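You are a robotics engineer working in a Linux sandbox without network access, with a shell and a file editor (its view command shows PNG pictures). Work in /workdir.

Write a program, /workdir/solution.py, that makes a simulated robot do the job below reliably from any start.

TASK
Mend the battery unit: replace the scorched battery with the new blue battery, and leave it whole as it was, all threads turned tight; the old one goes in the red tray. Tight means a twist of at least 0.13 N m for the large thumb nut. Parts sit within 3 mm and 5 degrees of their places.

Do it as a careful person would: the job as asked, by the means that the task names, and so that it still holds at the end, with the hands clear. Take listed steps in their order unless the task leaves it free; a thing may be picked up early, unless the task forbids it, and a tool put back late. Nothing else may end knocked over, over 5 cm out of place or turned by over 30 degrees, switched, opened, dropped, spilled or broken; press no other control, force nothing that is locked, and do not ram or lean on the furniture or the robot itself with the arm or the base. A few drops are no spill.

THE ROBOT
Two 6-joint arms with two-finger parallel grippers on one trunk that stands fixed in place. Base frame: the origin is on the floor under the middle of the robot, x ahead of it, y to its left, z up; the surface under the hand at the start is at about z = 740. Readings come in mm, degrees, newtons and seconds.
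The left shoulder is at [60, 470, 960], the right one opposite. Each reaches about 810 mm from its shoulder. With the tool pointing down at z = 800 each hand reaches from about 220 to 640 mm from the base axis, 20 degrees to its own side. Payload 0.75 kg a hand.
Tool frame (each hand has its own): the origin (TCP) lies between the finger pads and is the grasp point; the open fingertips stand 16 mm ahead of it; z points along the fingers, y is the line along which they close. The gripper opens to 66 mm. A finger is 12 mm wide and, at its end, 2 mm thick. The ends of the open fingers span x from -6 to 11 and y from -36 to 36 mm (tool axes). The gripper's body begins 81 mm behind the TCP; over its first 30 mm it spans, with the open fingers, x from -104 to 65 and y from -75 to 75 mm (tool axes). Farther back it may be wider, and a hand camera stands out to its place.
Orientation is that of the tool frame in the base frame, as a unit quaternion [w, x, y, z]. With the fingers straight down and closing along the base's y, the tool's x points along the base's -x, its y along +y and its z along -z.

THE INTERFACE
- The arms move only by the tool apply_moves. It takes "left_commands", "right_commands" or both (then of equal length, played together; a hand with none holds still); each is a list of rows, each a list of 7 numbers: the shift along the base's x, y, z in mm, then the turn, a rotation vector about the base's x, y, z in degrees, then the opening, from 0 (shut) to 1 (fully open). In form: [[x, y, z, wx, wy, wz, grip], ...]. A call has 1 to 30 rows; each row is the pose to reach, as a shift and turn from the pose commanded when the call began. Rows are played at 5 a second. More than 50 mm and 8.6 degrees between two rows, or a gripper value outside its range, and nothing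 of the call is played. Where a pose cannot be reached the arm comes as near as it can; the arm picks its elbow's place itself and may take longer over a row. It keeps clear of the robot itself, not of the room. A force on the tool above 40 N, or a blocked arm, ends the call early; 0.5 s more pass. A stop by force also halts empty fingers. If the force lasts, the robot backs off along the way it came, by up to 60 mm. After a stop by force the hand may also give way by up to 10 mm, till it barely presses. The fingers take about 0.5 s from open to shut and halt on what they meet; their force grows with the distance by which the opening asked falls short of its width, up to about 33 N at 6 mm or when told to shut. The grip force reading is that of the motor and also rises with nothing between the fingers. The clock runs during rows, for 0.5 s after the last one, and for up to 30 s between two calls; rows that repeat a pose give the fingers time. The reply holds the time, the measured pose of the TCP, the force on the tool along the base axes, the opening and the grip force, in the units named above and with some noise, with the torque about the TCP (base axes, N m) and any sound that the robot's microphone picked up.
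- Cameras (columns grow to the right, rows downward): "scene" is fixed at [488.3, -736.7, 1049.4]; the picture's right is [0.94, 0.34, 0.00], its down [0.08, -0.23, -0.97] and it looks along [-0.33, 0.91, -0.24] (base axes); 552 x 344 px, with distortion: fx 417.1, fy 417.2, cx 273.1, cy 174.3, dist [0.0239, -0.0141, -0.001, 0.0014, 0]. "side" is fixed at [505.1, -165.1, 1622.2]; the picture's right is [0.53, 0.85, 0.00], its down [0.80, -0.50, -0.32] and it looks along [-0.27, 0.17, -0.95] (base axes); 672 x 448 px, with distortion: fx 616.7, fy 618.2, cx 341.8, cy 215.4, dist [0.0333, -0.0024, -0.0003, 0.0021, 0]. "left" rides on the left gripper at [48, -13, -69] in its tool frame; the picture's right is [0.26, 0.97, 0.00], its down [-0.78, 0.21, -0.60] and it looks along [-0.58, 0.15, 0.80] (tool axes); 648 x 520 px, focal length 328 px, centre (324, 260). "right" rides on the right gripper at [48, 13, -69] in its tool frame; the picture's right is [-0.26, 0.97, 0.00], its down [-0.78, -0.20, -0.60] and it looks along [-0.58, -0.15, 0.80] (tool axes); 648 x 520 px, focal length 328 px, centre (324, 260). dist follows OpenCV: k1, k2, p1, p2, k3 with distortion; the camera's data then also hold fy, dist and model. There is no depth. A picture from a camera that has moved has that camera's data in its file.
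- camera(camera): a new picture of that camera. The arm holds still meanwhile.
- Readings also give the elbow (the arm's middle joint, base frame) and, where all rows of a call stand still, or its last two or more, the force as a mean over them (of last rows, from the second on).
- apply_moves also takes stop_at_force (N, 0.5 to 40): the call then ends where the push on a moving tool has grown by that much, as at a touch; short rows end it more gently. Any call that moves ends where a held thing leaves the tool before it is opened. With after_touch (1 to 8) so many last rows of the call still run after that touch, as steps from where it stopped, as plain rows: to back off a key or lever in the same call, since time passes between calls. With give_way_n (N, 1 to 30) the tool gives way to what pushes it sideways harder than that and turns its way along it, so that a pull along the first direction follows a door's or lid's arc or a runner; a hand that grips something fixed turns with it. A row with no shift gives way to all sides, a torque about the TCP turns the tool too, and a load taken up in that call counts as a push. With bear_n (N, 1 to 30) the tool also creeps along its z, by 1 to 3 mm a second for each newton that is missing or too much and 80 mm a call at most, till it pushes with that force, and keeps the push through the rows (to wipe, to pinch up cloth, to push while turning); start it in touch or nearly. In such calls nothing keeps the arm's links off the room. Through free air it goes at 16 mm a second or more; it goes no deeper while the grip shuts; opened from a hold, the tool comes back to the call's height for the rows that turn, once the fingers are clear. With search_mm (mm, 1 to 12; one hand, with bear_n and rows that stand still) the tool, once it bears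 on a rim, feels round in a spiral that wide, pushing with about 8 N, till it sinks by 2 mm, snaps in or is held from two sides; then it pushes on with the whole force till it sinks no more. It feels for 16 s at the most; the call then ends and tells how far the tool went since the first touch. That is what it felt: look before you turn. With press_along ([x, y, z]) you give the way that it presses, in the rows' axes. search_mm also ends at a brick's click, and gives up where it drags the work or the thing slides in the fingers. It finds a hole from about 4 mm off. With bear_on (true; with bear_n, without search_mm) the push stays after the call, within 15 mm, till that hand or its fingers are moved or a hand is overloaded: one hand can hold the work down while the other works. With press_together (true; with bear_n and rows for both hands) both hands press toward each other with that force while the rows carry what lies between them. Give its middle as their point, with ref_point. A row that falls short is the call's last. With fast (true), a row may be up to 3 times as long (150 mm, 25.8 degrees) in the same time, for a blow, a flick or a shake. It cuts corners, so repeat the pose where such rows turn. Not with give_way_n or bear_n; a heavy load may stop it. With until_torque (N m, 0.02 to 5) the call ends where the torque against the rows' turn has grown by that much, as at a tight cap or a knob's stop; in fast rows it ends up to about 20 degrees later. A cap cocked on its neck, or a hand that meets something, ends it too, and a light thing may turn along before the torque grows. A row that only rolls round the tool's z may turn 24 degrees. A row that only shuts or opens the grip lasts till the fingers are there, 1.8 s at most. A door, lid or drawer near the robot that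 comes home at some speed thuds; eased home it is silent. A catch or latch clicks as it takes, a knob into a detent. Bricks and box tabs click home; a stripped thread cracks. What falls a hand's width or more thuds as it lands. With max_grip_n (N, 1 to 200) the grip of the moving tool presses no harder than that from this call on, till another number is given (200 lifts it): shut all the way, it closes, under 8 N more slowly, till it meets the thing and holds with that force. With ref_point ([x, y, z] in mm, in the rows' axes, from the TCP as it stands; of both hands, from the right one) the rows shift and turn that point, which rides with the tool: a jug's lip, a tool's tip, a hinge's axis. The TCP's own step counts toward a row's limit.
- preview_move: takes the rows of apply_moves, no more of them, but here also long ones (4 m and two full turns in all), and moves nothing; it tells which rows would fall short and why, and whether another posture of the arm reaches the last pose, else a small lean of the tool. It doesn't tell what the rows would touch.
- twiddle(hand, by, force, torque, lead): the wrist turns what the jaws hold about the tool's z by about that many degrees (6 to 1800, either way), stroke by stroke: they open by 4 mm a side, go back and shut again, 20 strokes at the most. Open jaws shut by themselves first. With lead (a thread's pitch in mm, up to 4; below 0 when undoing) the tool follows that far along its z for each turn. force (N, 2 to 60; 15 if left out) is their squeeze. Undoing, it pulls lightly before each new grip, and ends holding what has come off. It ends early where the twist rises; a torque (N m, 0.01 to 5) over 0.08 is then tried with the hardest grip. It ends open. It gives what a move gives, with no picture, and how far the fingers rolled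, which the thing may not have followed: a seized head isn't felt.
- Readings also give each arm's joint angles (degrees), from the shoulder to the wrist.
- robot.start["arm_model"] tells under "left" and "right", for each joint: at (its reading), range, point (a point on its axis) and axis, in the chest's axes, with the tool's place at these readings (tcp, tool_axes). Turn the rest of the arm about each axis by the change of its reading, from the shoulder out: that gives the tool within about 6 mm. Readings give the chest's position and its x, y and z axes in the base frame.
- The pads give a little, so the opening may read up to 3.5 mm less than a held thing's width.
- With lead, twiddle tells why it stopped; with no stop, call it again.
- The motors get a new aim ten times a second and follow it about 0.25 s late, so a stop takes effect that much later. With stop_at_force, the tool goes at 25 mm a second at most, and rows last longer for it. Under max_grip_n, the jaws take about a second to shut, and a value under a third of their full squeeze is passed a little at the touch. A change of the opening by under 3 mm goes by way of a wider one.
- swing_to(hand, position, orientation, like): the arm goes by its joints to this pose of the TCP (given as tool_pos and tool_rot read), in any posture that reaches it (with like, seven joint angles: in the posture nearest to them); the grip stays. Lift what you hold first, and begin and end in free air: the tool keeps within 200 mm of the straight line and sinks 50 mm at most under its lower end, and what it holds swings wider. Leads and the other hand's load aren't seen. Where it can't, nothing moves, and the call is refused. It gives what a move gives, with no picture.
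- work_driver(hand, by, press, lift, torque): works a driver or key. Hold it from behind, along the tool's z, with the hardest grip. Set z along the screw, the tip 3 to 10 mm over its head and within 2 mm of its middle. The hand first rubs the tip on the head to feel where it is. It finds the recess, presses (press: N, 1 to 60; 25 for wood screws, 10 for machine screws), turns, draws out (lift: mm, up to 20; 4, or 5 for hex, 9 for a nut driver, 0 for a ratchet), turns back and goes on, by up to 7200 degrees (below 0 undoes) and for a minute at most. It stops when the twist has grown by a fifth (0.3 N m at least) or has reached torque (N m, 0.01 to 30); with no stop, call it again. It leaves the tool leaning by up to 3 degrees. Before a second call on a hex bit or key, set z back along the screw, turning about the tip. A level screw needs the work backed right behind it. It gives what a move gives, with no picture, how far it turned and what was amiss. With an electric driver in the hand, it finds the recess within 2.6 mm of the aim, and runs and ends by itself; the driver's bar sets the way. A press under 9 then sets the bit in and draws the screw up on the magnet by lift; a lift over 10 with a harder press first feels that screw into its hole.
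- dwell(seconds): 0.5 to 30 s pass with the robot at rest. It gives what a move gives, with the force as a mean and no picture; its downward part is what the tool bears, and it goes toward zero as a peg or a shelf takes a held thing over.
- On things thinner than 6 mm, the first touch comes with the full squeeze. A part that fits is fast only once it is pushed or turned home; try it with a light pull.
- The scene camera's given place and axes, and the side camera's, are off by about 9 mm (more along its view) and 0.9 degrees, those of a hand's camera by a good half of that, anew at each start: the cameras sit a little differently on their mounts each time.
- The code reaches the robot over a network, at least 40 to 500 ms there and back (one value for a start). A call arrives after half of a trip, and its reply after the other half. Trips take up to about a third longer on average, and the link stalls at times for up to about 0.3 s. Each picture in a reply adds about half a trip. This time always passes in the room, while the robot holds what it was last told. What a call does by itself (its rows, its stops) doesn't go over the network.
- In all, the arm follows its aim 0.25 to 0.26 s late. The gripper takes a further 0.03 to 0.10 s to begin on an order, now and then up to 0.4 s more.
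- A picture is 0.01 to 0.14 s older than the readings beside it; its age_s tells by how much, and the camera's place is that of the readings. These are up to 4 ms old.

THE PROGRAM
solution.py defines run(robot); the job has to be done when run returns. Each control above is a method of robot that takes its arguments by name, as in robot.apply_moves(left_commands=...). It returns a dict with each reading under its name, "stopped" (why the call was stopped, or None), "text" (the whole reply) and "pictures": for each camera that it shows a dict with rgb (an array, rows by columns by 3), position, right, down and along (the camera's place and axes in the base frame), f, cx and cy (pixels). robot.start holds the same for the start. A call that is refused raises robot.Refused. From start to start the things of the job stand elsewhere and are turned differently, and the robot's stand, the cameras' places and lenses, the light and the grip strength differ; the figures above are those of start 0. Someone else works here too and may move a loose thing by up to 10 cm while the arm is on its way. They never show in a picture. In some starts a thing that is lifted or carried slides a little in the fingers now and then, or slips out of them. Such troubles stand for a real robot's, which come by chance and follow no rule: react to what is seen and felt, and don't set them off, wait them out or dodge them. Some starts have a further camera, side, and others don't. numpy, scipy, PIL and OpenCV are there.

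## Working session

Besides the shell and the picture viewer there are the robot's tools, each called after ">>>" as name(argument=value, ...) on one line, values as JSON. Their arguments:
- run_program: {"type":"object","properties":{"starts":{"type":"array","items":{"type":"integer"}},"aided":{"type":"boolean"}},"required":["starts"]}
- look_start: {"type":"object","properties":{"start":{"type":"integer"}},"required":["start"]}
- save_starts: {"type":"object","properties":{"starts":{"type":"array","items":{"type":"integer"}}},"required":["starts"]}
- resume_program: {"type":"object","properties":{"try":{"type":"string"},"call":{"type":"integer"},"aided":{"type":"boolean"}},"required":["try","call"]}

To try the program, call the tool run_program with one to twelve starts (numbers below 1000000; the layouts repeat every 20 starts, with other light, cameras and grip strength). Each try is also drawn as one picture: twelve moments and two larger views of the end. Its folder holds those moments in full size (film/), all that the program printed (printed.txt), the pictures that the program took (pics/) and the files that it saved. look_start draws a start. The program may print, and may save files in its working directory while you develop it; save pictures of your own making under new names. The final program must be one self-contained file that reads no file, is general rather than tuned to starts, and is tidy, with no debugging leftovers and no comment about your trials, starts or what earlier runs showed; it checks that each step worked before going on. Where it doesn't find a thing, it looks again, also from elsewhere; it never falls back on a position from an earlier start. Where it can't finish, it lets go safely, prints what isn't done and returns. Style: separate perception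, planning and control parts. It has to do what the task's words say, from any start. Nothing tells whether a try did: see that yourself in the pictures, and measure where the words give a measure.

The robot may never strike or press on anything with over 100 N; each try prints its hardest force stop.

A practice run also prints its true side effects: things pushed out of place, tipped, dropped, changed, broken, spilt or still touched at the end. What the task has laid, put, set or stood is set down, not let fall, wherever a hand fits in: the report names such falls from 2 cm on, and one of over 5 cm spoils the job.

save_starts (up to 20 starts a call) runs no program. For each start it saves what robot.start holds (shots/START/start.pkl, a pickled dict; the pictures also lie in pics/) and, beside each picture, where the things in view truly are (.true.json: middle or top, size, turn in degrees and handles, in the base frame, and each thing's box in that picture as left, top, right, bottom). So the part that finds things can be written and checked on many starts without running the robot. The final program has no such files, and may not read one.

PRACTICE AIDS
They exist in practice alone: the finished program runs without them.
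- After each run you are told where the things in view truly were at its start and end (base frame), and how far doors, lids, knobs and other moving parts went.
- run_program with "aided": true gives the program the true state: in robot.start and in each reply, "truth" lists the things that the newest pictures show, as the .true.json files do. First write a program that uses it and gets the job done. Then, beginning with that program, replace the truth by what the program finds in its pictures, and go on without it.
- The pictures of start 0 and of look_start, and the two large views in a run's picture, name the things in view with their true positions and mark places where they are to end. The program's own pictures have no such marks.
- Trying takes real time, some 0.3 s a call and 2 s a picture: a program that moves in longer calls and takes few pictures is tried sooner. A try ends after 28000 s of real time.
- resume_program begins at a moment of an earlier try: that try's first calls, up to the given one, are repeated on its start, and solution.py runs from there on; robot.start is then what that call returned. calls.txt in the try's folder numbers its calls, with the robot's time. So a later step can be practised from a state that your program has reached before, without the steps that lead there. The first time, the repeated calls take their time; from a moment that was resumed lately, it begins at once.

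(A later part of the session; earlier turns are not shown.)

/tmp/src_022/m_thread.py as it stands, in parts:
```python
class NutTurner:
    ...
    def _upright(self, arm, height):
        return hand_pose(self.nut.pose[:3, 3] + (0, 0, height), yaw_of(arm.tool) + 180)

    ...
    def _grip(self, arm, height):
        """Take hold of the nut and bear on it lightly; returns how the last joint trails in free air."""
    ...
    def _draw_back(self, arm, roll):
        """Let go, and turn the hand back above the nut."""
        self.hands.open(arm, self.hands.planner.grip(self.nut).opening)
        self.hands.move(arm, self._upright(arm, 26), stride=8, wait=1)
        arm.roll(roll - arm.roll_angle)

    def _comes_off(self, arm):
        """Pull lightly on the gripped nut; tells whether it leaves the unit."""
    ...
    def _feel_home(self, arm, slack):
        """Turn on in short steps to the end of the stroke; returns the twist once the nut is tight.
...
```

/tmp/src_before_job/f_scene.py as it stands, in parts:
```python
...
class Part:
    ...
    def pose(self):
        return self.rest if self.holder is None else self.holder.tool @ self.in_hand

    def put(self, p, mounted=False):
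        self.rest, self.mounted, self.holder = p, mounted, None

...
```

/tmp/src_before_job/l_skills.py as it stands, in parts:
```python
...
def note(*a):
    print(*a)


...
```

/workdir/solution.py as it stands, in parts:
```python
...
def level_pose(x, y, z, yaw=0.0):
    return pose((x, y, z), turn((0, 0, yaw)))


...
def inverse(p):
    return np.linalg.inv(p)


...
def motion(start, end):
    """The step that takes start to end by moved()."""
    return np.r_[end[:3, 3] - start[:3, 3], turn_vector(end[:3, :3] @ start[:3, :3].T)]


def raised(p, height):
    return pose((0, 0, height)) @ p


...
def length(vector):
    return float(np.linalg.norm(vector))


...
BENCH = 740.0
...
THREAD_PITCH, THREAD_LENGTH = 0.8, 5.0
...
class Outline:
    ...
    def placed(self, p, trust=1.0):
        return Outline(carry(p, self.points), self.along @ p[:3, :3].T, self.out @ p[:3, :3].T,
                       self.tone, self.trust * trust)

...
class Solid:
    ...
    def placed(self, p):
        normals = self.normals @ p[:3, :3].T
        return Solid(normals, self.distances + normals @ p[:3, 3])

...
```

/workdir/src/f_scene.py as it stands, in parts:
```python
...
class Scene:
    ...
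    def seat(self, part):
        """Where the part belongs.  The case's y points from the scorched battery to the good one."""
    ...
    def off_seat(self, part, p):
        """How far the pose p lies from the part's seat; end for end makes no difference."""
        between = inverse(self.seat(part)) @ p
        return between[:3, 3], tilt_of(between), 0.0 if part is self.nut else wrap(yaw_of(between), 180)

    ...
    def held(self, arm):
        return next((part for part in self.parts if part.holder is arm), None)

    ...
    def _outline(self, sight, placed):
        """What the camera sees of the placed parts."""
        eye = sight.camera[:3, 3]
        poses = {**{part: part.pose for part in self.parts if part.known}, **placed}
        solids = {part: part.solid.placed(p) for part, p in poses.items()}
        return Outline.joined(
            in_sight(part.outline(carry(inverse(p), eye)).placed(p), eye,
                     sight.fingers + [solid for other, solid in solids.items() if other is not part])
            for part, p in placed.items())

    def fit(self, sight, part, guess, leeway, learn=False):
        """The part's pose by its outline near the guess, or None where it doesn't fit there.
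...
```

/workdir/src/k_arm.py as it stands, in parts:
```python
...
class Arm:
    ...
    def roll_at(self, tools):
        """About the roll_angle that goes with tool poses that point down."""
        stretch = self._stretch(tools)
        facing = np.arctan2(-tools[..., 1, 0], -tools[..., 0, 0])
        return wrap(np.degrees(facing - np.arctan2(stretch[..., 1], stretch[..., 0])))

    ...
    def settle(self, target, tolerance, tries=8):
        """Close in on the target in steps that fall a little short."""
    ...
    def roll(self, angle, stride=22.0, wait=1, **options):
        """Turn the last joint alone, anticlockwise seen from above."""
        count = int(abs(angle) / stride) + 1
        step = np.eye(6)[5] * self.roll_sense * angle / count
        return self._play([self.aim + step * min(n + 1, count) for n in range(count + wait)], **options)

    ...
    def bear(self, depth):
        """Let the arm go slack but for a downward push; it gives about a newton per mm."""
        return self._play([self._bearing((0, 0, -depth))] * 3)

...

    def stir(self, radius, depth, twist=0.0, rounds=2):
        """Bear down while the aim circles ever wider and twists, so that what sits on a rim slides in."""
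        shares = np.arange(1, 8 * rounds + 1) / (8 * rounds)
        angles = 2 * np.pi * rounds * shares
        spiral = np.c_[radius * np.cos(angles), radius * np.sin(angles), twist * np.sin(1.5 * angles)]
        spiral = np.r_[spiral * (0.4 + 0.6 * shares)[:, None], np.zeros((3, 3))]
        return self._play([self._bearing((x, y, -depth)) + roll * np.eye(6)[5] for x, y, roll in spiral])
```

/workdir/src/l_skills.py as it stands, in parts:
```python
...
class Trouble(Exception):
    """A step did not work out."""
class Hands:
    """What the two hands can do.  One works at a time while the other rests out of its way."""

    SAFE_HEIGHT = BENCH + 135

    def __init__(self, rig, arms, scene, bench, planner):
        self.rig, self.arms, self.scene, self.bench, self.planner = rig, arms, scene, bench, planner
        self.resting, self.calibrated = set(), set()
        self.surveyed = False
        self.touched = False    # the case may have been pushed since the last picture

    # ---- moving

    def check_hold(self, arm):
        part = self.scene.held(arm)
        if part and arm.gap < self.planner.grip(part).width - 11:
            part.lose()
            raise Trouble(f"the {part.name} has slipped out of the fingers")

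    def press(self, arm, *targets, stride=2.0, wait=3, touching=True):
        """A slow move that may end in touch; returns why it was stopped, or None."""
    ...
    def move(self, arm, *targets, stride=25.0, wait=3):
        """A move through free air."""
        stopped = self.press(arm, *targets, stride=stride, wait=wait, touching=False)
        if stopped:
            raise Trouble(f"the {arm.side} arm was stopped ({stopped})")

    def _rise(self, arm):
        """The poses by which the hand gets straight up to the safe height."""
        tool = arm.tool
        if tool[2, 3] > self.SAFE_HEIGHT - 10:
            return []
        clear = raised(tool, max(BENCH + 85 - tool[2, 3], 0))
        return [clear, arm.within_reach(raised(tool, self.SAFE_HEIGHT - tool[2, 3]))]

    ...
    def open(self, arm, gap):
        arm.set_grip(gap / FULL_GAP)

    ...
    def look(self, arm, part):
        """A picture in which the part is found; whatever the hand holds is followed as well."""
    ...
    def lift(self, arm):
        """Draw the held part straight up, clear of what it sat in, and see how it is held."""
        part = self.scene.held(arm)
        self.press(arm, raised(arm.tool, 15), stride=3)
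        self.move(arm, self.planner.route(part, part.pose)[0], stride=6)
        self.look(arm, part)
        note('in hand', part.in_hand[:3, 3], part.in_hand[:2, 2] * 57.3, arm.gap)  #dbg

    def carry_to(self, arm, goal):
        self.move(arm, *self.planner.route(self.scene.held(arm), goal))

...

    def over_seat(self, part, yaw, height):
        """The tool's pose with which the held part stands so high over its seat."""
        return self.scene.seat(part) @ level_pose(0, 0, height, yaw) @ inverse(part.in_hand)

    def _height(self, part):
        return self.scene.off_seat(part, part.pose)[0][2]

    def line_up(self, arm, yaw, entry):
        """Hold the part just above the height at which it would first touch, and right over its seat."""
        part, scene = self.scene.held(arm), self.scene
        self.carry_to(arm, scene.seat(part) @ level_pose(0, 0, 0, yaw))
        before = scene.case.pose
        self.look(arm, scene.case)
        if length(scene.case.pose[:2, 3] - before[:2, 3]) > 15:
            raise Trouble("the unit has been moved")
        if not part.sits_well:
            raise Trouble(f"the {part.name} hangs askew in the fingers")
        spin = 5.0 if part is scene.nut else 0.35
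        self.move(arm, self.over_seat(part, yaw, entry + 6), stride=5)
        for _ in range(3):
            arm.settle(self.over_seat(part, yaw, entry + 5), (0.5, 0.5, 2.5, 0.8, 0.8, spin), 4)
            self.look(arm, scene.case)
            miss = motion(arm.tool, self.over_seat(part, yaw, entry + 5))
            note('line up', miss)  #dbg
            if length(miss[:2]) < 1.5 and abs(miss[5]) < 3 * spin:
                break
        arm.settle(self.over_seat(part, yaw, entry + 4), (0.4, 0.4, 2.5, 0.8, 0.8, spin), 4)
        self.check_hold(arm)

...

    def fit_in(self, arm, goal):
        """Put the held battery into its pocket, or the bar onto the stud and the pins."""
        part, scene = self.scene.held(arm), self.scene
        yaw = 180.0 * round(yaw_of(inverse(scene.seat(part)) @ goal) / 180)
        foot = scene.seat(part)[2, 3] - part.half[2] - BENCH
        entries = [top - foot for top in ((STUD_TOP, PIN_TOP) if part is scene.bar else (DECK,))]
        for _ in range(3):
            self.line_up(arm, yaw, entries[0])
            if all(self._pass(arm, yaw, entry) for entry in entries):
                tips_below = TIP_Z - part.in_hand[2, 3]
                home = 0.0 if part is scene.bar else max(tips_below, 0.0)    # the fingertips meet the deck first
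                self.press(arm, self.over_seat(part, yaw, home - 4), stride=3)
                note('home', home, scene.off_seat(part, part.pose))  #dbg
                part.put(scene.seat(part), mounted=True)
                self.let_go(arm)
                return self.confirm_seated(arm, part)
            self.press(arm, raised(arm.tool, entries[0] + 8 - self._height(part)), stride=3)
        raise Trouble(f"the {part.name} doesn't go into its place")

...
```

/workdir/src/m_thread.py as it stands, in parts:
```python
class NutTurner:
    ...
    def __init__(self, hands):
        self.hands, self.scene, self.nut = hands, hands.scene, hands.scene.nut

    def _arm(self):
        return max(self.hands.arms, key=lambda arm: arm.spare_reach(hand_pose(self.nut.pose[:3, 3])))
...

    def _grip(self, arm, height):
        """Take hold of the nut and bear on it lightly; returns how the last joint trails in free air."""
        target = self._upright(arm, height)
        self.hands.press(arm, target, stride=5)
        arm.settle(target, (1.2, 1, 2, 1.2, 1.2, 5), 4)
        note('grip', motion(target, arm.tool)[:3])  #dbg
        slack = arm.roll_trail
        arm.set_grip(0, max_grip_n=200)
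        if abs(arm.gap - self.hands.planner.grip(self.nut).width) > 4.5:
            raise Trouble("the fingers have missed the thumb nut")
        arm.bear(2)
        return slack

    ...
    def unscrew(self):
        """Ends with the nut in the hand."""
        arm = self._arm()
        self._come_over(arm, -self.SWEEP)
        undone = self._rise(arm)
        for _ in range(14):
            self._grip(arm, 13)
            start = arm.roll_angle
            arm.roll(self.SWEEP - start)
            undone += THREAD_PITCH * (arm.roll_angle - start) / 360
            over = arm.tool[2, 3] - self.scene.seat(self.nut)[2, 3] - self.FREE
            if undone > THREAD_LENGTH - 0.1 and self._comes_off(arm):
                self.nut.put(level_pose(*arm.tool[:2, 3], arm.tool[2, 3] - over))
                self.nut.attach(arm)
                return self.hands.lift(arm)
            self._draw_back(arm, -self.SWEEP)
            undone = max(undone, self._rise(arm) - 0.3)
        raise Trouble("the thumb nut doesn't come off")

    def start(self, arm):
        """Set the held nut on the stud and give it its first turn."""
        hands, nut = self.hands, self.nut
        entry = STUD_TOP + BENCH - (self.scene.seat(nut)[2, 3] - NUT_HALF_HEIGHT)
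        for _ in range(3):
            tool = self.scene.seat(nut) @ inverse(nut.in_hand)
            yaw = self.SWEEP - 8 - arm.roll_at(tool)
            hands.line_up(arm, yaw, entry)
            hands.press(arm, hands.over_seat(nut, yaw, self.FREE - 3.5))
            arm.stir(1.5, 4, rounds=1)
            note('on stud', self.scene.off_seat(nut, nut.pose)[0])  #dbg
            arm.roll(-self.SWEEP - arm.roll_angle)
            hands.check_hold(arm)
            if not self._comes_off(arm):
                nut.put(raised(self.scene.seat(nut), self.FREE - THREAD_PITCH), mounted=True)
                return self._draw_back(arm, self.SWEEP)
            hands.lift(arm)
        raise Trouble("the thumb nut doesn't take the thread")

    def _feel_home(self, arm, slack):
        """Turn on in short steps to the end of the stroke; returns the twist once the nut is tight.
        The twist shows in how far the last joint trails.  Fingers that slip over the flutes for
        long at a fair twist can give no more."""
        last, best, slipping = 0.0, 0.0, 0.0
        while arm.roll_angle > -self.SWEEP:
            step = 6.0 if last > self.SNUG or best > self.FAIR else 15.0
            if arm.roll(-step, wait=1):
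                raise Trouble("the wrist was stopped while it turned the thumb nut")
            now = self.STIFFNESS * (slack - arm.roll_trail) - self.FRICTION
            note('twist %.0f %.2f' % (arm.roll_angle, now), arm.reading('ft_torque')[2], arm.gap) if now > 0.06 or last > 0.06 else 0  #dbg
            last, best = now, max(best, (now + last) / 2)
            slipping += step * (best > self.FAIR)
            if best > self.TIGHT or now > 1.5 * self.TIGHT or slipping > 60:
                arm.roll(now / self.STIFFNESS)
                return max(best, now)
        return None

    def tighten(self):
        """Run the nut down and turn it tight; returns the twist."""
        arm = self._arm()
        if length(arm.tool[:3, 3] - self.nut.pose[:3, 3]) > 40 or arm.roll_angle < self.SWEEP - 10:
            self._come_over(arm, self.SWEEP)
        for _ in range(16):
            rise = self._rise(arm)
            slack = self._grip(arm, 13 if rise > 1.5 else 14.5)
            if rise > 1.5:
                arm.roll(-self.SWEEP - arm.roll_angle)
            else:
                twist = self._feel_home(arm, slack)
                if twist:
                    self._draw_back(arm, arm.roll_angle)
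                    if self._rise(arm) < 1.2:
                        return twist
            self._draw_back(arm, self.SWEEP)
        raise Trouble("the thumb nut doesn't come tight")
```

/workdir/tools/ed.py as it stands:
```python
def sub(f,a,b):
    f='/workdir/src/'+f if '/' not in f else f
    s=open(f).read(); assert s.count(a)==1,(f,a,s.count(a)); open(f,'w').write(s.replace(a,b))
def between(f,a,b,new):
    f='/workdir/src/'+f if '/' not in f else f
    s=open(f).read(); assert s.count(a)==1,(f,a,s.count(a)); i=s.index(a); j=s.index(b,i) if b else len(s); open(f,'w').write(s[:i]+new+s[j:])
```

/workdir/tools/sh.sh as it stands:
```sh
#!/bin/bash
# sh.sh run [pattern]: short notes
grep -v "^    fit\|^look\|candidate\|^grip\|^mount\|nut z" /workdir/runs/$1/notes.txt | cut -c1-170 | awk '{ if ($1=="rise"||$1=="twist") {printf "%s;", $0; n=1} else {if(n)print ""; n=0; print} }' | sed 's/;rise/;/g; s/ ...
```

View /workdir/view/a.jpg

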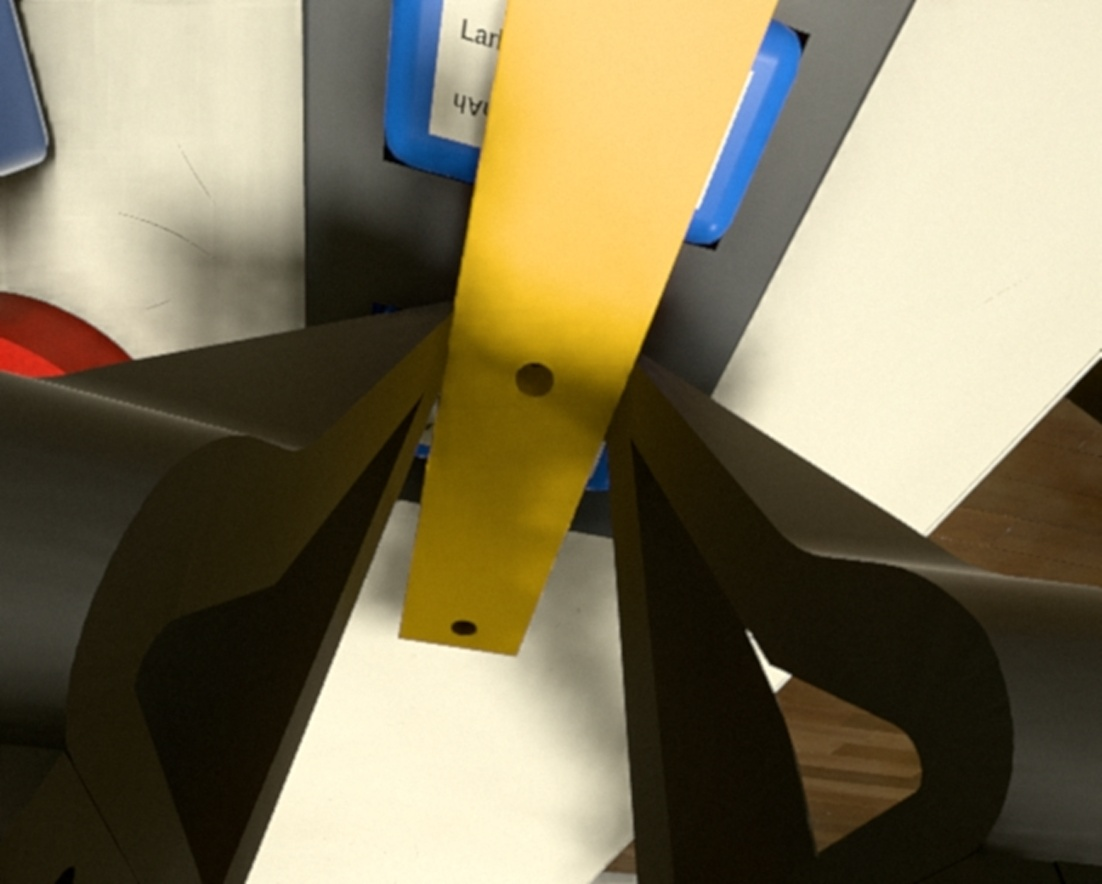

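```bash
cd /workdir/tools; cp -r ../src /tmp/src_026; cat > /tmp/e.py <<'E'
from ed import *
between('k_arm.py','\n    def stir(','',"")
between('l_skills.py','    def line_up(self, arm, yaw, entry):','    def fit_in(','''    def _hover(self, arm, yaw, height, aside=(0, 0, 0)):
        spin = 5.0 if self.scene.held(arm) is self.scene.nut else 0.35
        arm.settle(self.over_seat(self.scene.held(arm), yaw, height, aside), (0.4, 0.4, 2.5, 0.8, 0.8, spin), 4)
        self.check_hold(arm)

    def line_up(self, arm, yaw, entry, aside=(0, 0, 0)):
        """Hold the part just above the height at which it would first touch, and right over its seat."""
        part, scene = self.scene.held(arm), self.scene
        self.carry_to(arm, scene.seat(part) @ level_pose(0, 0, 0, yaw))
        before = scene.case.pose
        self.look(arm, scene.case)
        if length(scene.case.pose[:2, 3] - before[:2, 3]) > 15:
            raise Trouble("the unit has been moved")
        if not part.sits_well:
            raise Trouble(f"the {part.name} hangs askew in the fingers")
        self.move(arm, self.over_seat(part, yaw, entry + 6), stride=5)
        for _ in range(3):
            self._hover(arm, yaw, entry + 5)
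            self.look(arm, scene.case)
            miss = motion(arm.tool, self.over_seat(part, yaw, entry + 5))
            note('line up', miss)  #dbg
            if length(miss[:2]) < 1.5 and (abs(miss[5]) < 1 or part is scene.nut):
                break
        self._hover(arm, yaw, entry + 4, aside)

    def _pass(self, arm, yaw, entry):
        """Lower the part past a rim at this height; where it catches, lift it and try a little aside.
        Tells whether it passed."""
        part = self.scene.held(arm)
        for aside in self.ASIDE:
            if any(aside):
                self.press(arm, self.over_seat(part, yaw, entry + 4, aside))
                self._hover(arm, yaw, entry + 3, aside)
            self.press(arm, self.over_seat(part, yaw, entry - 6, aside))
            note('pass', entry, aside, self.scene.off_seat(part, part.pose))  #dbg
            if self._height(part) < entry - 2.5:
                return True
        return False

''')
sub('l_skills.py','''    def over_seat(self, part, yaw, height):
        """The tool's pose with which the held part stands so high over its seat."""
        return self.scene.seat(part) @ level_pose(0, 0, height, yaw) @ inverse(part.in_hand)
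''','''    def over_seat(self, part, yaw, height, aside=(0, 0, 0)):
        """The tool's pose with which the held part stands so high over its seat."""
        x, y, twist = aside
        return self.scene.seat(part) @ level_pose(0, 0, height, yaw + twist) @ inverse(part.in_hand) @ pose((x, y, 0))
''')
sub('l_skills.py','''    SAFE_HEIGHT = BENCH + 135
''','''    SAFE_HEIGHT = BENCH + 135
    # Where to try when a part catches: along the tool's x and y, and a twist.  The camera tells x least well.
    ASIDE = ((0, 0, 0), (1.5, 0, 0.7), (-1.5, 0, -0.7), (0, 1.2, -0.4), (0, -1.2, 0.4))
''')
between('m_thread.py','    def _grip(self, arm, height):','        self.hands.press(arm, target, stride=5)','''    def _grip(self, arm):
        """Take hold of the nut and bear on it lightly; returns how the last joint trails in free air."""
        target = self._upright(arm, 13.5)
''')
sub('m_thread.py','self._grip(arm, 13)\n','self._grip(arm)\n')
sub('m_thread.py','''hands.scene, hands.scene.nut
''','''hands.scene, hands.scene.nut
        self.thread_left = 0.0     # the nut surely has this far to go to its seat
''')
between('m_thread.py','        for _ in range(3):\n            tool = self.scene.seat(nut)','        raise Trouble("the thumb nut doesn\'t take','''        for aside in hands.ASIDE:
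            tool = self.scene.seat(nut) @ inverse(nut.in_hand)
            yaw = self.SWEEP - 8 - arm.roll_at(tool)
            hands.line_up(arm, yaw, entry, aside)
            hands.press(arm, hands.over_seat(nut, yaw, self.FREE - 3.5, aside))
            arm.bear(4)
            note('on stud', self.scene.off_seat(nut, nut.pose)[0])  #dbg
            arm.roll(-self.SWEEP - arm.roll_angle)
            hands.check_hold(arm)
            if not self._comes_off(arm):
                self.thread_left = THREAD_LENGTH - THREAD_PITCH
                nut.put(raised(self.scene.seat(nut), self.thread_left), mounted=True)
                return self._draw_back(arm, self.SWEEP)
            hands.lift(arm)
''')
sub('m_thread.py','''            if arm.roll(-step, wait=1):
                raise Trouble''','''            if arm.roll(-step, wait=1):
                if best > self.FAIR:
                    return best
                raise Trouble''')
between('m_thread.py','        for _ in range(16):','        raise Trouble("the thumb nut doesn\'t come tight','''        for _ in range(16):
            far = min(self.thread_left, self._rise(arm) - 1.2) > 1.3
            self.thread_left -= THREAD_PITCH
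            slack = self._grip(arm)
            if far:
                arm.roll(-self.SWEEP - arm.roll_angle)
            else:
                twist = self._feel_home(arm, slack)
                if twist:
                    self._draw_back(arm, arm.roll_angle)
                    if self._rise(arm) < 2.5:
                        return twist
                    raise Trouble("the thumb nut is stuck above the bar")
            self._draw_back(arm, self.SWEEP)
''')
sub('f_scene.py','''            for part, p in placed.items())

    def fit''','''            for part, p in placed.items() if part is not self.nut or self.case not in placed)

    def fit''')
sub('f_scene.py','"""What the camera sees of the placed parts."""','"""What the camera sees of the placed parts.  The nut rides up and down, so it tells nothing of the case."""')
E
PYTHONPATH=. python3 /tmp/e.py; cd ..; tail -5 src/k_arm.py; grep -n "stir" src/*.py; python3 tools/build.py; python3 -c "import ast;ast.parse(open('solution.py').read())"
```

```text
    def pull(self, height):
        """Pull straight up with the big joints alone, so that a thing that stays isn't dragged aside."""
        lifting = self.kinematics.forward(self.joints)[1][2] * (0, 1, 1, 0, 0, 0)
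        change = height * lifting / (lifting @ lifting) + np.sign(lifting) * self.TRAIL
        return self._play([self.joints + self.sag + share * change for share in (0.5, 0.75, 1, 1, 1)])
```

>>> run_program(starts=[2,3,6,7], aided=true)

```text
start 2: the program ran to its end; ended at 549 s after 294 calls; force stops 0; side effects: none; picture: runs/027_start2/film.png
truly, at the start (base frame, mm): blue battery middle [415.0, 44.0, 763.0], turned -90.0 degrees; blue battery middle [325.0, 168.0, 749.0], turned 113.0 degrees; yellow clamp bar middle [415.0, 10.0, 778.0], turned -90.0 degrees; large thumb nut middle [415.0, 10.0, 789.0], turned -90.0 degrees; scorched battery middle [415.0, -24.0, 763.0], turned -90.0 degrees; red tray top [398.0, -155.0, 744.0], turned -83.0 degrees; red tray middle [398.0, -155.0, 753.0], turned -83.0 degrees; battery unit case middle [415.0, 10.0, 765.0], turned -90.0 degrees; insulating tape middle [545.0, 90.0, 749.0], turned -90.0 degrees; red plug middle [451.0, -360.0, 746.0], turned -90.0 degrees; parts bin middle [640.0, -50.0, 802.0], turned -90.0 degrees; red lead middle [365.0, -410.0, 743.0]; pencil middle [635.0, -195.0, 744.0], turned 8.0 degrees; steel parts dish middle [620.0, 200.0, 761.0], turned -90.0 degrees
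truly, at the end (base frame, mm): blue battery middle [414.0, 47.0, 763.0], turned -92.0 degrees; blue battery middle [412.0, -20.0, 763.0], turned -92.0 degrees; yellow clamp bar middle [413.0, 13.0, 778.0], turned -92.0 degrees; large thumb nut middle [413.0, 14.0, 789.0], turned 25.0 degrees; scorched battery middle [399.0, -154.0, 753.0], turned -98.0 degrees; red tray top [398.0, -155.0, 744.0], turned -83.0 degrees; red lead middle [365.0, -410.0, 743.0]; red plug middle [451.0, -360.0, 746.0], turned -90.0 degrees; red plug middle [451.0, -460.0, 746.0], turned -90.0 degrees; red tray middle [398.0, -155.0, 753.0], turned -83.0 degrees; cell tester's contact clip middle [565.0, 383.0, 770.0], turned to -0.0 degrees (shut 0.0, open 100.0); cell tester middle [595.0, 380.0, 754.0], turned -96.0 degrees; small circuit board middle [550.0, 520.0, 744.0], turned -83.0 degrees; battery unit case middle [413.0, 14.0, 765.0], turned -92.0 degrees; rechargeable cell middle [588.0, 475.0, 742.0], turned -66.0 degrees; insulating tape middle [545.0, 90.0, 749.0], turned -90.0 degrees
truly, parts that move: cell tester's contact clip turns from 0 (shut) to 100 (open) degrees: -0 at the start, -0 to -0 on the way, -0 at the end; tester's TEST key slides from 0 (shut) to 2 (open) mm: -0 at the start, -0 to -0 on the way, -0 at the end
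The thumb nut is tight at about 0.79 N m.
The battery unit is mended.

start 3: the program ran to its end; ended at 503 s after 300 calls; force stops 0; side effects: none; picture: runs/027_start3/film.png
truly, at the start (base frame, mm): blue battery middle [365.0, -6.0, 763.0], turned -90.0 degrees; blue battery middle [390.0, 198.0, 749.0], turned 107.0 degrees; yellow clamp bar middle [365.0, -40.0, 778.0], turned -90.0 degrees; large thumb nut middle [365.0, -40.0, 789.0], turned -90.0 degrees; scorched battery middle [365.0, -74.0, 763.0], turned -90.0 degrees; red tray top [330.0, -222.0, 744.0], turned -96.0 degrees; red tray middle [330.0, -222.0, 753.0], turned -96.0 degrees; battery unit case middle [365.0, -40.0, 765.0], turned -90.0 degrees; insulating tape middle [495.0, 40.0, 749.0], turned -90.0 degrees; small screw middle [549.0, 129.0, 756.0], turned 70.0 degrees; red plug middle [401.0, -410.0, 746.0], turned -90.0 degrees; parts bin middle [590.0, -100.0, 802.0], turned -90.0 degrees; steel parts dish middle [570.0, 150.0, 761.0], turned -90.0 degrees; pencil middle [585.0, -245.0, 744.0], turned 8.0 degrees; small screw middle [581.0, 140.0, 756.0], turned 23.0 degrees; red lead middle [315.0, -460.0, 743.0]
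truly, at the end (base frame, mm): blue battery middle [366.0, -5.0, 763.0], turned -91.0 degrees; blue battery middle [364.0, -73.0, 763.0], turned 89.0 degrees; yellow clamp bar middle [365.0, -39.0, 778.0], turned -91.0 degrees; large thumb nut middle [365.0, -39.0, 789.0], turned 177.0 degrees; scorched battery middle [333.0, -223.0, 753.0], turned -98.0 degrees; red tray top [330.0, -222.0, 744.0], turned -96.0 degrees; red tray middle [330.0, -222.0, 753.0], turned -96.0 degrees; red plug middle [401.0, -410.0, 746.0], turned -90.0 degrees; red lead middle [315.0, -460.0, 743.0]; red plug middle [401.0, -510.0, 746.0], turned -90.0 degrees; cell tester middle [545.0, 330.0, 754.0], turned -96.0 degrees; white plug middle [401.0, -562.0, 746.0], turned -90.0 degrees; pencil middle [585.0, -245.0, 744.0], turned 8.0 degrees; battery unit case middle [365.0, -39.0, 765.0], turned -91.0 degrees; yellow plug middle [403.0, -614.0, 746.0], turned -90.0 degrees; small screw middle [549.0, 129.0, 756.0], turned 70.0 degrees
truly, parts that move: tester's TEST key slides from 0 (shut) to 2 (open) mm: -0 at the start, -0 to -0 on the way, -0 at the end; cell tester's contact clip turns from 0 (shut) to 100 (open) degrees: -0 at the start, -0 to -0 on the way, -0 at the end
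The thumb nut is tight at about 0.74 N m.
The battery unit is mended.

start 6: the program ran to its end; ended at 771 s after 374 calls; force stops 0; side effects: none; picture: runs/027_start6/film.png
truly, at the start (base frame, mm): blue battery middle [365.0, -56.0, 763.0], turned -90.0 degrees; blue battery middle [443.0, 124.0, 749.0], turned -147.0 degrees; yellow clamp bar middle [365.0, -90.0, 778.0], turned -90.0 degrees; large thumb nut middle [365.0, -90.0, 789.0], turned -90.0 degrees; scorched battery middle [365.0, -124.0, 763.0], turned -90.0 degrees; red tray top [284.0, -294.0, 744.0], turned -88.0 degrees; red plug middle [401.0, -460.0, 746.0], turned -90.0 degrees; red tray middle [284.0, -294.0, 753.0], turned -88.0 degrees; red lead middle [315.0, -510.0, 743.0]; pencil middle [585.0, -295.0, 744.0], turned 8.0 degrees; red plug middle [401.0, -560.0, 746.0], turned -90.0 degrees; white plug middle [400.0, -612.0, 746.0], turned -90.0 degrees; battery unit case middle [365.0, -90.0, 765.0], turned -90.0 degrees; parts bin middle [590.0, -150.0, 802.0], turned -90.0 degrees; yellow plug middle [402.0, -664.0, 746.0], turned -90.0 degrees; insulating tape middle [495.0, -10.0, 749.0], turned -90.0 degrees
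truly, at the end (base frame, mm): blue battery middle [365.0, -56.0, 763.0], turned -90.0 degrees; blue battery middle [365.0, -124.0, 763.0], turned -90.0 degrees; yellow clamp bar middle [365.0, -89.0, 778.0], turned -90.0 degrees; large thumb nut middle [385.0, -220.0, 751.0], turned -78.0 degrees; scorched battery middle [286.0, -293.0, 753.0], turned -87.0 degrees; red tray top [284.0, -294.0, 744.0], turned -88.0 degrees; red tray middle [284.0, -294.0, 753.0], turned -88.0 degrees; red plug middle [401.0, -460.0, 746.0], turned -90.0 degrees; red lead middle [315.0, -510.0, 743.0]; cell tester's contact clip middle [515.0, 283.0, 770.0], turned to -0.0 degrees (shut 0.0, open 100.0); tester's TEST key middle [525.0, 257.0, 764.0], slid to -0.0 (shut 0.0, open 2.0); small circuit board middle [500.0, 420.0, 744.0], turned -83.0 degrees; battery unit case middle [365.0, -90.0, 765.0], turned -90.0 degrees; cell tester middle [545.0, 280.0, 754.0], turned -96.0 degrees; rechargeable cell middle [538.0, 375.0, 742.0], turned -66.0 degrees; red plug middle [401.0, -560.0, 746.0], turned -90.0 degrees
truly, parts that move: cell tester's contact clip turns from 0 (shut) to 100 (open) degrees: -0 at the start, -0 to -0 on the way, -0 at the end; tester's TEST key slides from 0 (shut) to 2 (open) mm: -0 at the start, -0 to -0 on the way, -0 at the end
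Trying to take off the thumb nut: the thumb nut has slipped out of the fingers.
Trying to put on the thumb nut: the thumb nut isn't where it was.
Trying to put on the thumb nut: the thumb nut isn't where it was.
Trying to put on the thumb nut: the thumb nut isn't where it was.
Trying to put on the thumb nut: the thumb nut isn't where it was.
Trying to put on the thumb nut: the thumb nut isn't where it was.
Trying to put on the thumb nut: the thumb nut isn't where it was.
Not done: put on the thumb nut; turn the thumb nut tight.

start 7: the program ran to its end; ended at 693 s after 333 calls; force stops 0; side effects: none; picture: runs/027_start7/film.png
truly, at the start (base frame, mm): blue battery middle [365.0, -56.0, 763.0], turned -90.0 degrees; blue battery middle [395.0, 75.0, 749.0], turned -10.0 degrees; yellow clamp bar middle [365.0, -90.0, 778.0], turned -90.0 degrees; large thumb nut middle [365.0, -90.0, 789.0], turned -90.0 degrees; scorched battery middle [365.0, -124.0, 763.0], turned -90.0 degrees; red tray top [305.0, -258.0, 744.0], turned -115.0 degrees; red plug middle [401.0, -460.0, 746.0], turned -90.0 degrees; red tray middle [305.0, -258.0, 753.0], turned -115.0 degrees; pencil middle [585.0, -295.0, 744.0], turned 8.0 degrees; battery unit case middle [365.0, -90.0, 765.0], turned -90.0 degrees; red lead middle [315.0, -510.0, 743.0]; parts bin middle [590.0, -150.0, 802.0], turned -90.0 degrees; red plug middle [401.0, -560.0, 746.0], turned -90.0 degrees; insulating tape middle [495.0, -10.0, 749.0], turned -90.0 degrees; white plug middle [401.0, -612.0, 746.0], turned -90.0 degrees; used adapter board middle [645.0, -135.0, 748.0], turned -104.0 degrees
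truly, at the end (base frame, mm): blue battery middle [359.0, -62.0, 763.0], turned -91.0 degrees; blue battery middle [358.0, -130.0, 763.0], turned 89.0 degrees; yellow clamp bar middle [359.0, -97.0, 778.0], turned -91.0 degrees; large thumb nut middle [358.0, -96.0, 789.0], turned -144.0 degrees; scorched battery middle [307.0, -255.0, 753.0], turned -131.0 degrees; red tray top [305.0, -257.0, 744.0], turned -115.0 degrees; red tray middle [305.0, -257.0, 753.0], turned -115.0 degrees; red plug middle [401.0, -460.0, 746.0], turned -90.0 degrees; red lead middle [315.0, -510.0, 743.0]; cell tester's contact clip middle [515.0, 283.0, 770.0], turned to -0.0 degrees (shut 0.0, open 100.0); tester's TEST key middle [524.0, 257.0, 764.0], slid to -0.0 (shut 0.0, open 2.0); small circuit board middle [500.0, 420.0, 744.0], turned -83.0 degrees; battery unit case middle [358.0, -96.0, 765.0], turned -91.0 degrees; cell tester middle [545.0, 280.0, 754.0], turned -96.0 degrees; rechargeable cell middle [538.0, 375.0, 742.0], turned -66.0 degrees; red plug middle [401.0, -560.0, 746.0], turned -90.0 degrees
truly, parts that move: cell tester's contact clip turns from 0 (shut) to 100 (open) degrees: -0 at the start, -0 to -0 on the way, -0 at the end; tester's TEST key slides from 0 (shut) to 2 (open) mm: -0 at the start, -0 to -0 on the way, -0 at the end; cell charger's contact clip turns from 0 (shut) to 100 (open) degrees: -0 at the start, -0 to -0 on the way, -0 at the end
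Trying to lay the scorched battery in the tray: the scorched battery has slipped out of the fingers.
Trying to put in the new battery: the new battery has slipped out of the fingers.
Trying to put on the clamp bar: the clamp bar has slipped out of the fingers.
The thumb nut is tight at about 0.69 N m.
The battery unit is mended.
```

```bash
cd /workdir; for r in 027_start2 027_start3 027_start6 027_start7; do echo "#### $r"; tools/sh.sh $r | cut -c1-900 | grep -v "^at \|^in hand\|^down\|^fetch"; done
```

```text
#### 027_start2
== look over the bench 0 call 0 t 0.00
== take off the thumb nut 0 call 17 t 23.90
rise 0.31; 0.61; 1.60; 2.18; 3.30; 3.75; 4.59;
pull 5.69
pull seen 5.93
park thumb nut [ 10. 140.   6.] -89.90 633.81
== take off the clamp bar 0 call 90 t 165.10
park clamp bar [ 20. 200.   5.] -120.15 166.73
== lay the scorched battery in the tray 0 call 107 t 199.40
== put in the new battery 0 call 127 t 239.10
park new battery [-110.   -10.     9.5] 81.94 75.23
line up [ 0.27  0.29  2.11 -0.22  0.09 -0.12]
pass 9.60 (0 0 0) ([-0.5   0.1   4.07] 0.07 0.22)
home 3.16 ([-0.29  0.18  4.  ] 0.14 0.12)
seated ([-0.05 -0.03  0.07] 0.18 -0.01)
== put on the clamp bar 0 call 172 t 330.40
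line up [ 0.11  0.24 -0.37  0.04 -0.02  0.21]
pass 17.00 (0 0 0) ([-0.02  0.88  9.64] 0.29 -0.22)
pass 8.00 (0 0 0) ([0.5  0.86 0.25] 0.09 -0.03)
home 0.00 ([ 0.83  0.75 -0.24] 0.05 -0.03)
seated ([0.41 0.21 0.51] 1.81 0.11)
== put on the thumb nut 0 call 198 t 381.20
line up [-0.24 -0.27  1.33 -0.18  0.16 -0.03]
on stud [-0.89  0.85  4.83]
pull -0.04
== turn the thumb nut tight 0 call 224 t 441.40
rise 4.96; 4.63; 4.05; 3.17; 2.69; -175 0.79 0.02 21.20; 2.03;
!! The thumb nut is tight at about 0.79 N m.
!! The battery unit is mended.
#### 027_start3
== look over the bench 0 call 0 t 0.00
== take off the thumb nut 0 call 17 t 22.70
rise 0.17; 0.81; 1.51; 2.27; 2.87; 3.45; 4.38;
pull 7.91
pull seen 7.85
park thumb nut [-100.  -70.    6.] -179.89 113.54
== take off the clamp bar 0 call 88 t 158.80
park clamp bar [-100.   80.    5.] -0.38 146.58
== lay the scorched battery in the tray 0 call 106 t 189.50
== put in the new battery 0 call 125 t 224.30
line up [ 0.79 -1.02  4.27  2.73  1.8   0.04]
pass 9.60 (0 0 0) ([-2.32  3.3   5.54] 2.55 -0.59)
home 3.45 ([-2.31  3.27  5.56] 2.65 -0.59)
seated ([-0.18  0.37  0.88] 0.26 0.41)
== put on the clamp bar 0 call 157 t 284.70
line up [ 0.02  0.56  1.17 -0.07 -0.2   0.29]
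pass 17.00 (0 0 0) ([-0.26 -0.2   9.73] 0.13 -0.14)
pass 8.00 (0 0 0) ([0.16 0.04 2.42] 0.14 -0.03)
home 0.00 ([ 0.72  0.67 -0.29] 0.36 -0.02)
seated ([0.03 0.45 0.02] 0.46 -0.02)
== put on the thumb nut 0 call 186 t 337.60
line up [-0.29  0.23  0.52  0.16 -0.02 -0.07]
on stud [-0.47 -1.    4.58]
pull 0.32
== turn the thumb nut tight 0 call 211 t 384.40
rise 4.28; 3.66; 3.12; 2.30; 1.66; -175 0.74 0.06 21.40; 0.83;
!! The thumb nut is tight at about 0.74 N m.
!! The battery unit is mended.
#### 027_start6
== look over the bench 0 call 0 t 0.00
== take off the thumb nut 0 call 17 t 25.70
rise 0.30; 0.79; 1.55; 2.23; 2.98; 3.71; 4.27;
pull 5.39
pull seen 5.22
park thumb nut [  30. -130.    6.] -89.94 72.93
stopped stopped in row 27 (right hand): the held thing left the tool; the commanded pose is now the measured one 0.00
!! Trying to take off the thumb nut: the thumb nut has slipped out of the fingers.
== take off the thumb nut 1 call 86 t 167.80
== take off the clamp bar 0 call 112 t 220.10
park clamp bar [-100.  -50.    5.] 0.29 64.43
== lay the scorched battery in the tray 0 call 130 t 256.80
== put in the new battery 0 call 147 t 290.90
park new battery [-100.   110.     9.5] 92.86 67.05
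line up [ 0.16  0.31  0.34 -0.02  0.51  0.  ]
pass 9.60 (0 0 0) ([-0.44 -0.52  3.31] 0.30 0.05)
home 3.06 ([-0.23 -0.5   3.23] 0.29 0.05)
seated ([-0.05 -0.01 -0.44] 0.32 0.03)
== put on the clamp bar 0 call 194 t 389.20
line up [-0.33  0.08  0.27  0.24  0.32 -0.06]
pass 17.00 (0 0 0) ([-0.81  0.63 10.  ] 0.09 0.29)
pass 8.00 (0 0 0) ([-0.26  0.65  0.69] 0.21 0.13)
home 0.00 ([ 0.47  1.62 -0.32] 0.23 0.03)
seated ([ 0.11  1.34 -0.13] 0.88 -0.07)
== put on the thumb nut 0 call 217 t 432.90
!! Trying to put on the thumb nut: the thumb nut isn't where it was.
== put on the thumb nut 1 call 221 t 439.90
!! Trying to put on the thumb nut: the thumb nut isn't where it was.
== put on the thumb nut 2 call 248 t 499.90
!! Trying to put on the thumb nut: the thumb nut isn't where it was.
== put on the thumb nut 3 call 293 t 590.20
!! Trying to put on the thumb nut: the thumb nut isn't where it was.
== put on the thumb nut 4 call 320 t 649.70
!! Trying to put on the thumb nut: the thumb nut isn't where it was.
== put on the thumb nut 5 call 346 t 707.20
!! Trying to put on the thumb nut: the thumb nut isn't where it was.
!! Not done: put on the thumb nut; turn the thumb nut tight.
#### 027_start7
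== look over the bench 0 call 0 t 0.00
== take off the thumb nut 0 call 17 t 27.90
rise 0.11; 0.70; 1.57; 2.27; 2.92; 3.67; 4.35;
pull 7.37
pull seen 7.43
park thumb nut [-90. -40.   6.] -179.75 114.33
== take off the clamp bar 0 call 92 t 191.40
park clamp bar [  60. -180.    5.] 0.21 109.40
== lay the scorched battery in the tray 0 call 110 t 228.70
stopped stopped in row 8 (right hand): the held thing left the tool; the commanded pose is now the measured one 0.00
!! Trying to lay the scorched battery in the tray: the scorched battery has slipped out of the fingers.
== lay the scorched battery in the tray 1 call 120 t 250.00
== put in the new battery 0 call 142 t 302.30
park new battery [-100.   110.     9.5] 50.29 66.25
stopped stopped in row 8 (right hand): the held thing left the tool; the commanded pose is now the measured one 0.00
!! Trying to put in the new battery: the new battery has slipped out of the fingers.
== put in the new battery 1 call 176 t 381.30
line up [ 0.25 -0.03 -0.46  0.05  0.03  0.06]
pass 9.60 (0 0 0) ([0.66 0.21 4.44] 0.27 0.12)
home 2.72 ([0.92 0.34 4.21] 0.10 0.04)
seated ([ 0.12  0.08 -0.12] 0.35 -0.31)
== put on the clamp bar 0 call 202 t 440.30
stopped stopped in row 14 (right hand): the held thing left the tool; the commanded pose is now the measured one 0.00
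!! Trying to put on the clamp bar: the clamp bar has slipped out of the fingers.
== put on the clamp bar 1 call 213 t 464.40
line up [ 0.2   0.06 -0.14 -0.18  0.27 -0.08]
pass 17.00 (0 0 0) ([-0.77  0.23  9.76] 0.11 -0.08)
pass 8.00 (0 0 0) ([-0.09  0.36  1.36] 0.15 -0.02)
home 0.00 ([ 0.    0.7  -0.66] 0.23 -0.02)
seated ([ 0.05 -0.18  0.22] 0.87 -0.08)
== put on the thumb nut 0 call 237 t 514.30
line up [-0.28  0.21  0.52  0.16 -0.23 -0.5 ]
on stud [-0.91 -0.38  6.57]
pull 0.75
== turn the thumb nut tight 0 call 263 t 570.10
rise 5.16; 4.72; 4.03; 3.37; 2.74; -175 0.69 0.09 21.30; 1.83;
!! The thumb nut is tight at about 0.69 N m.
!! The battery unit is mended.
```

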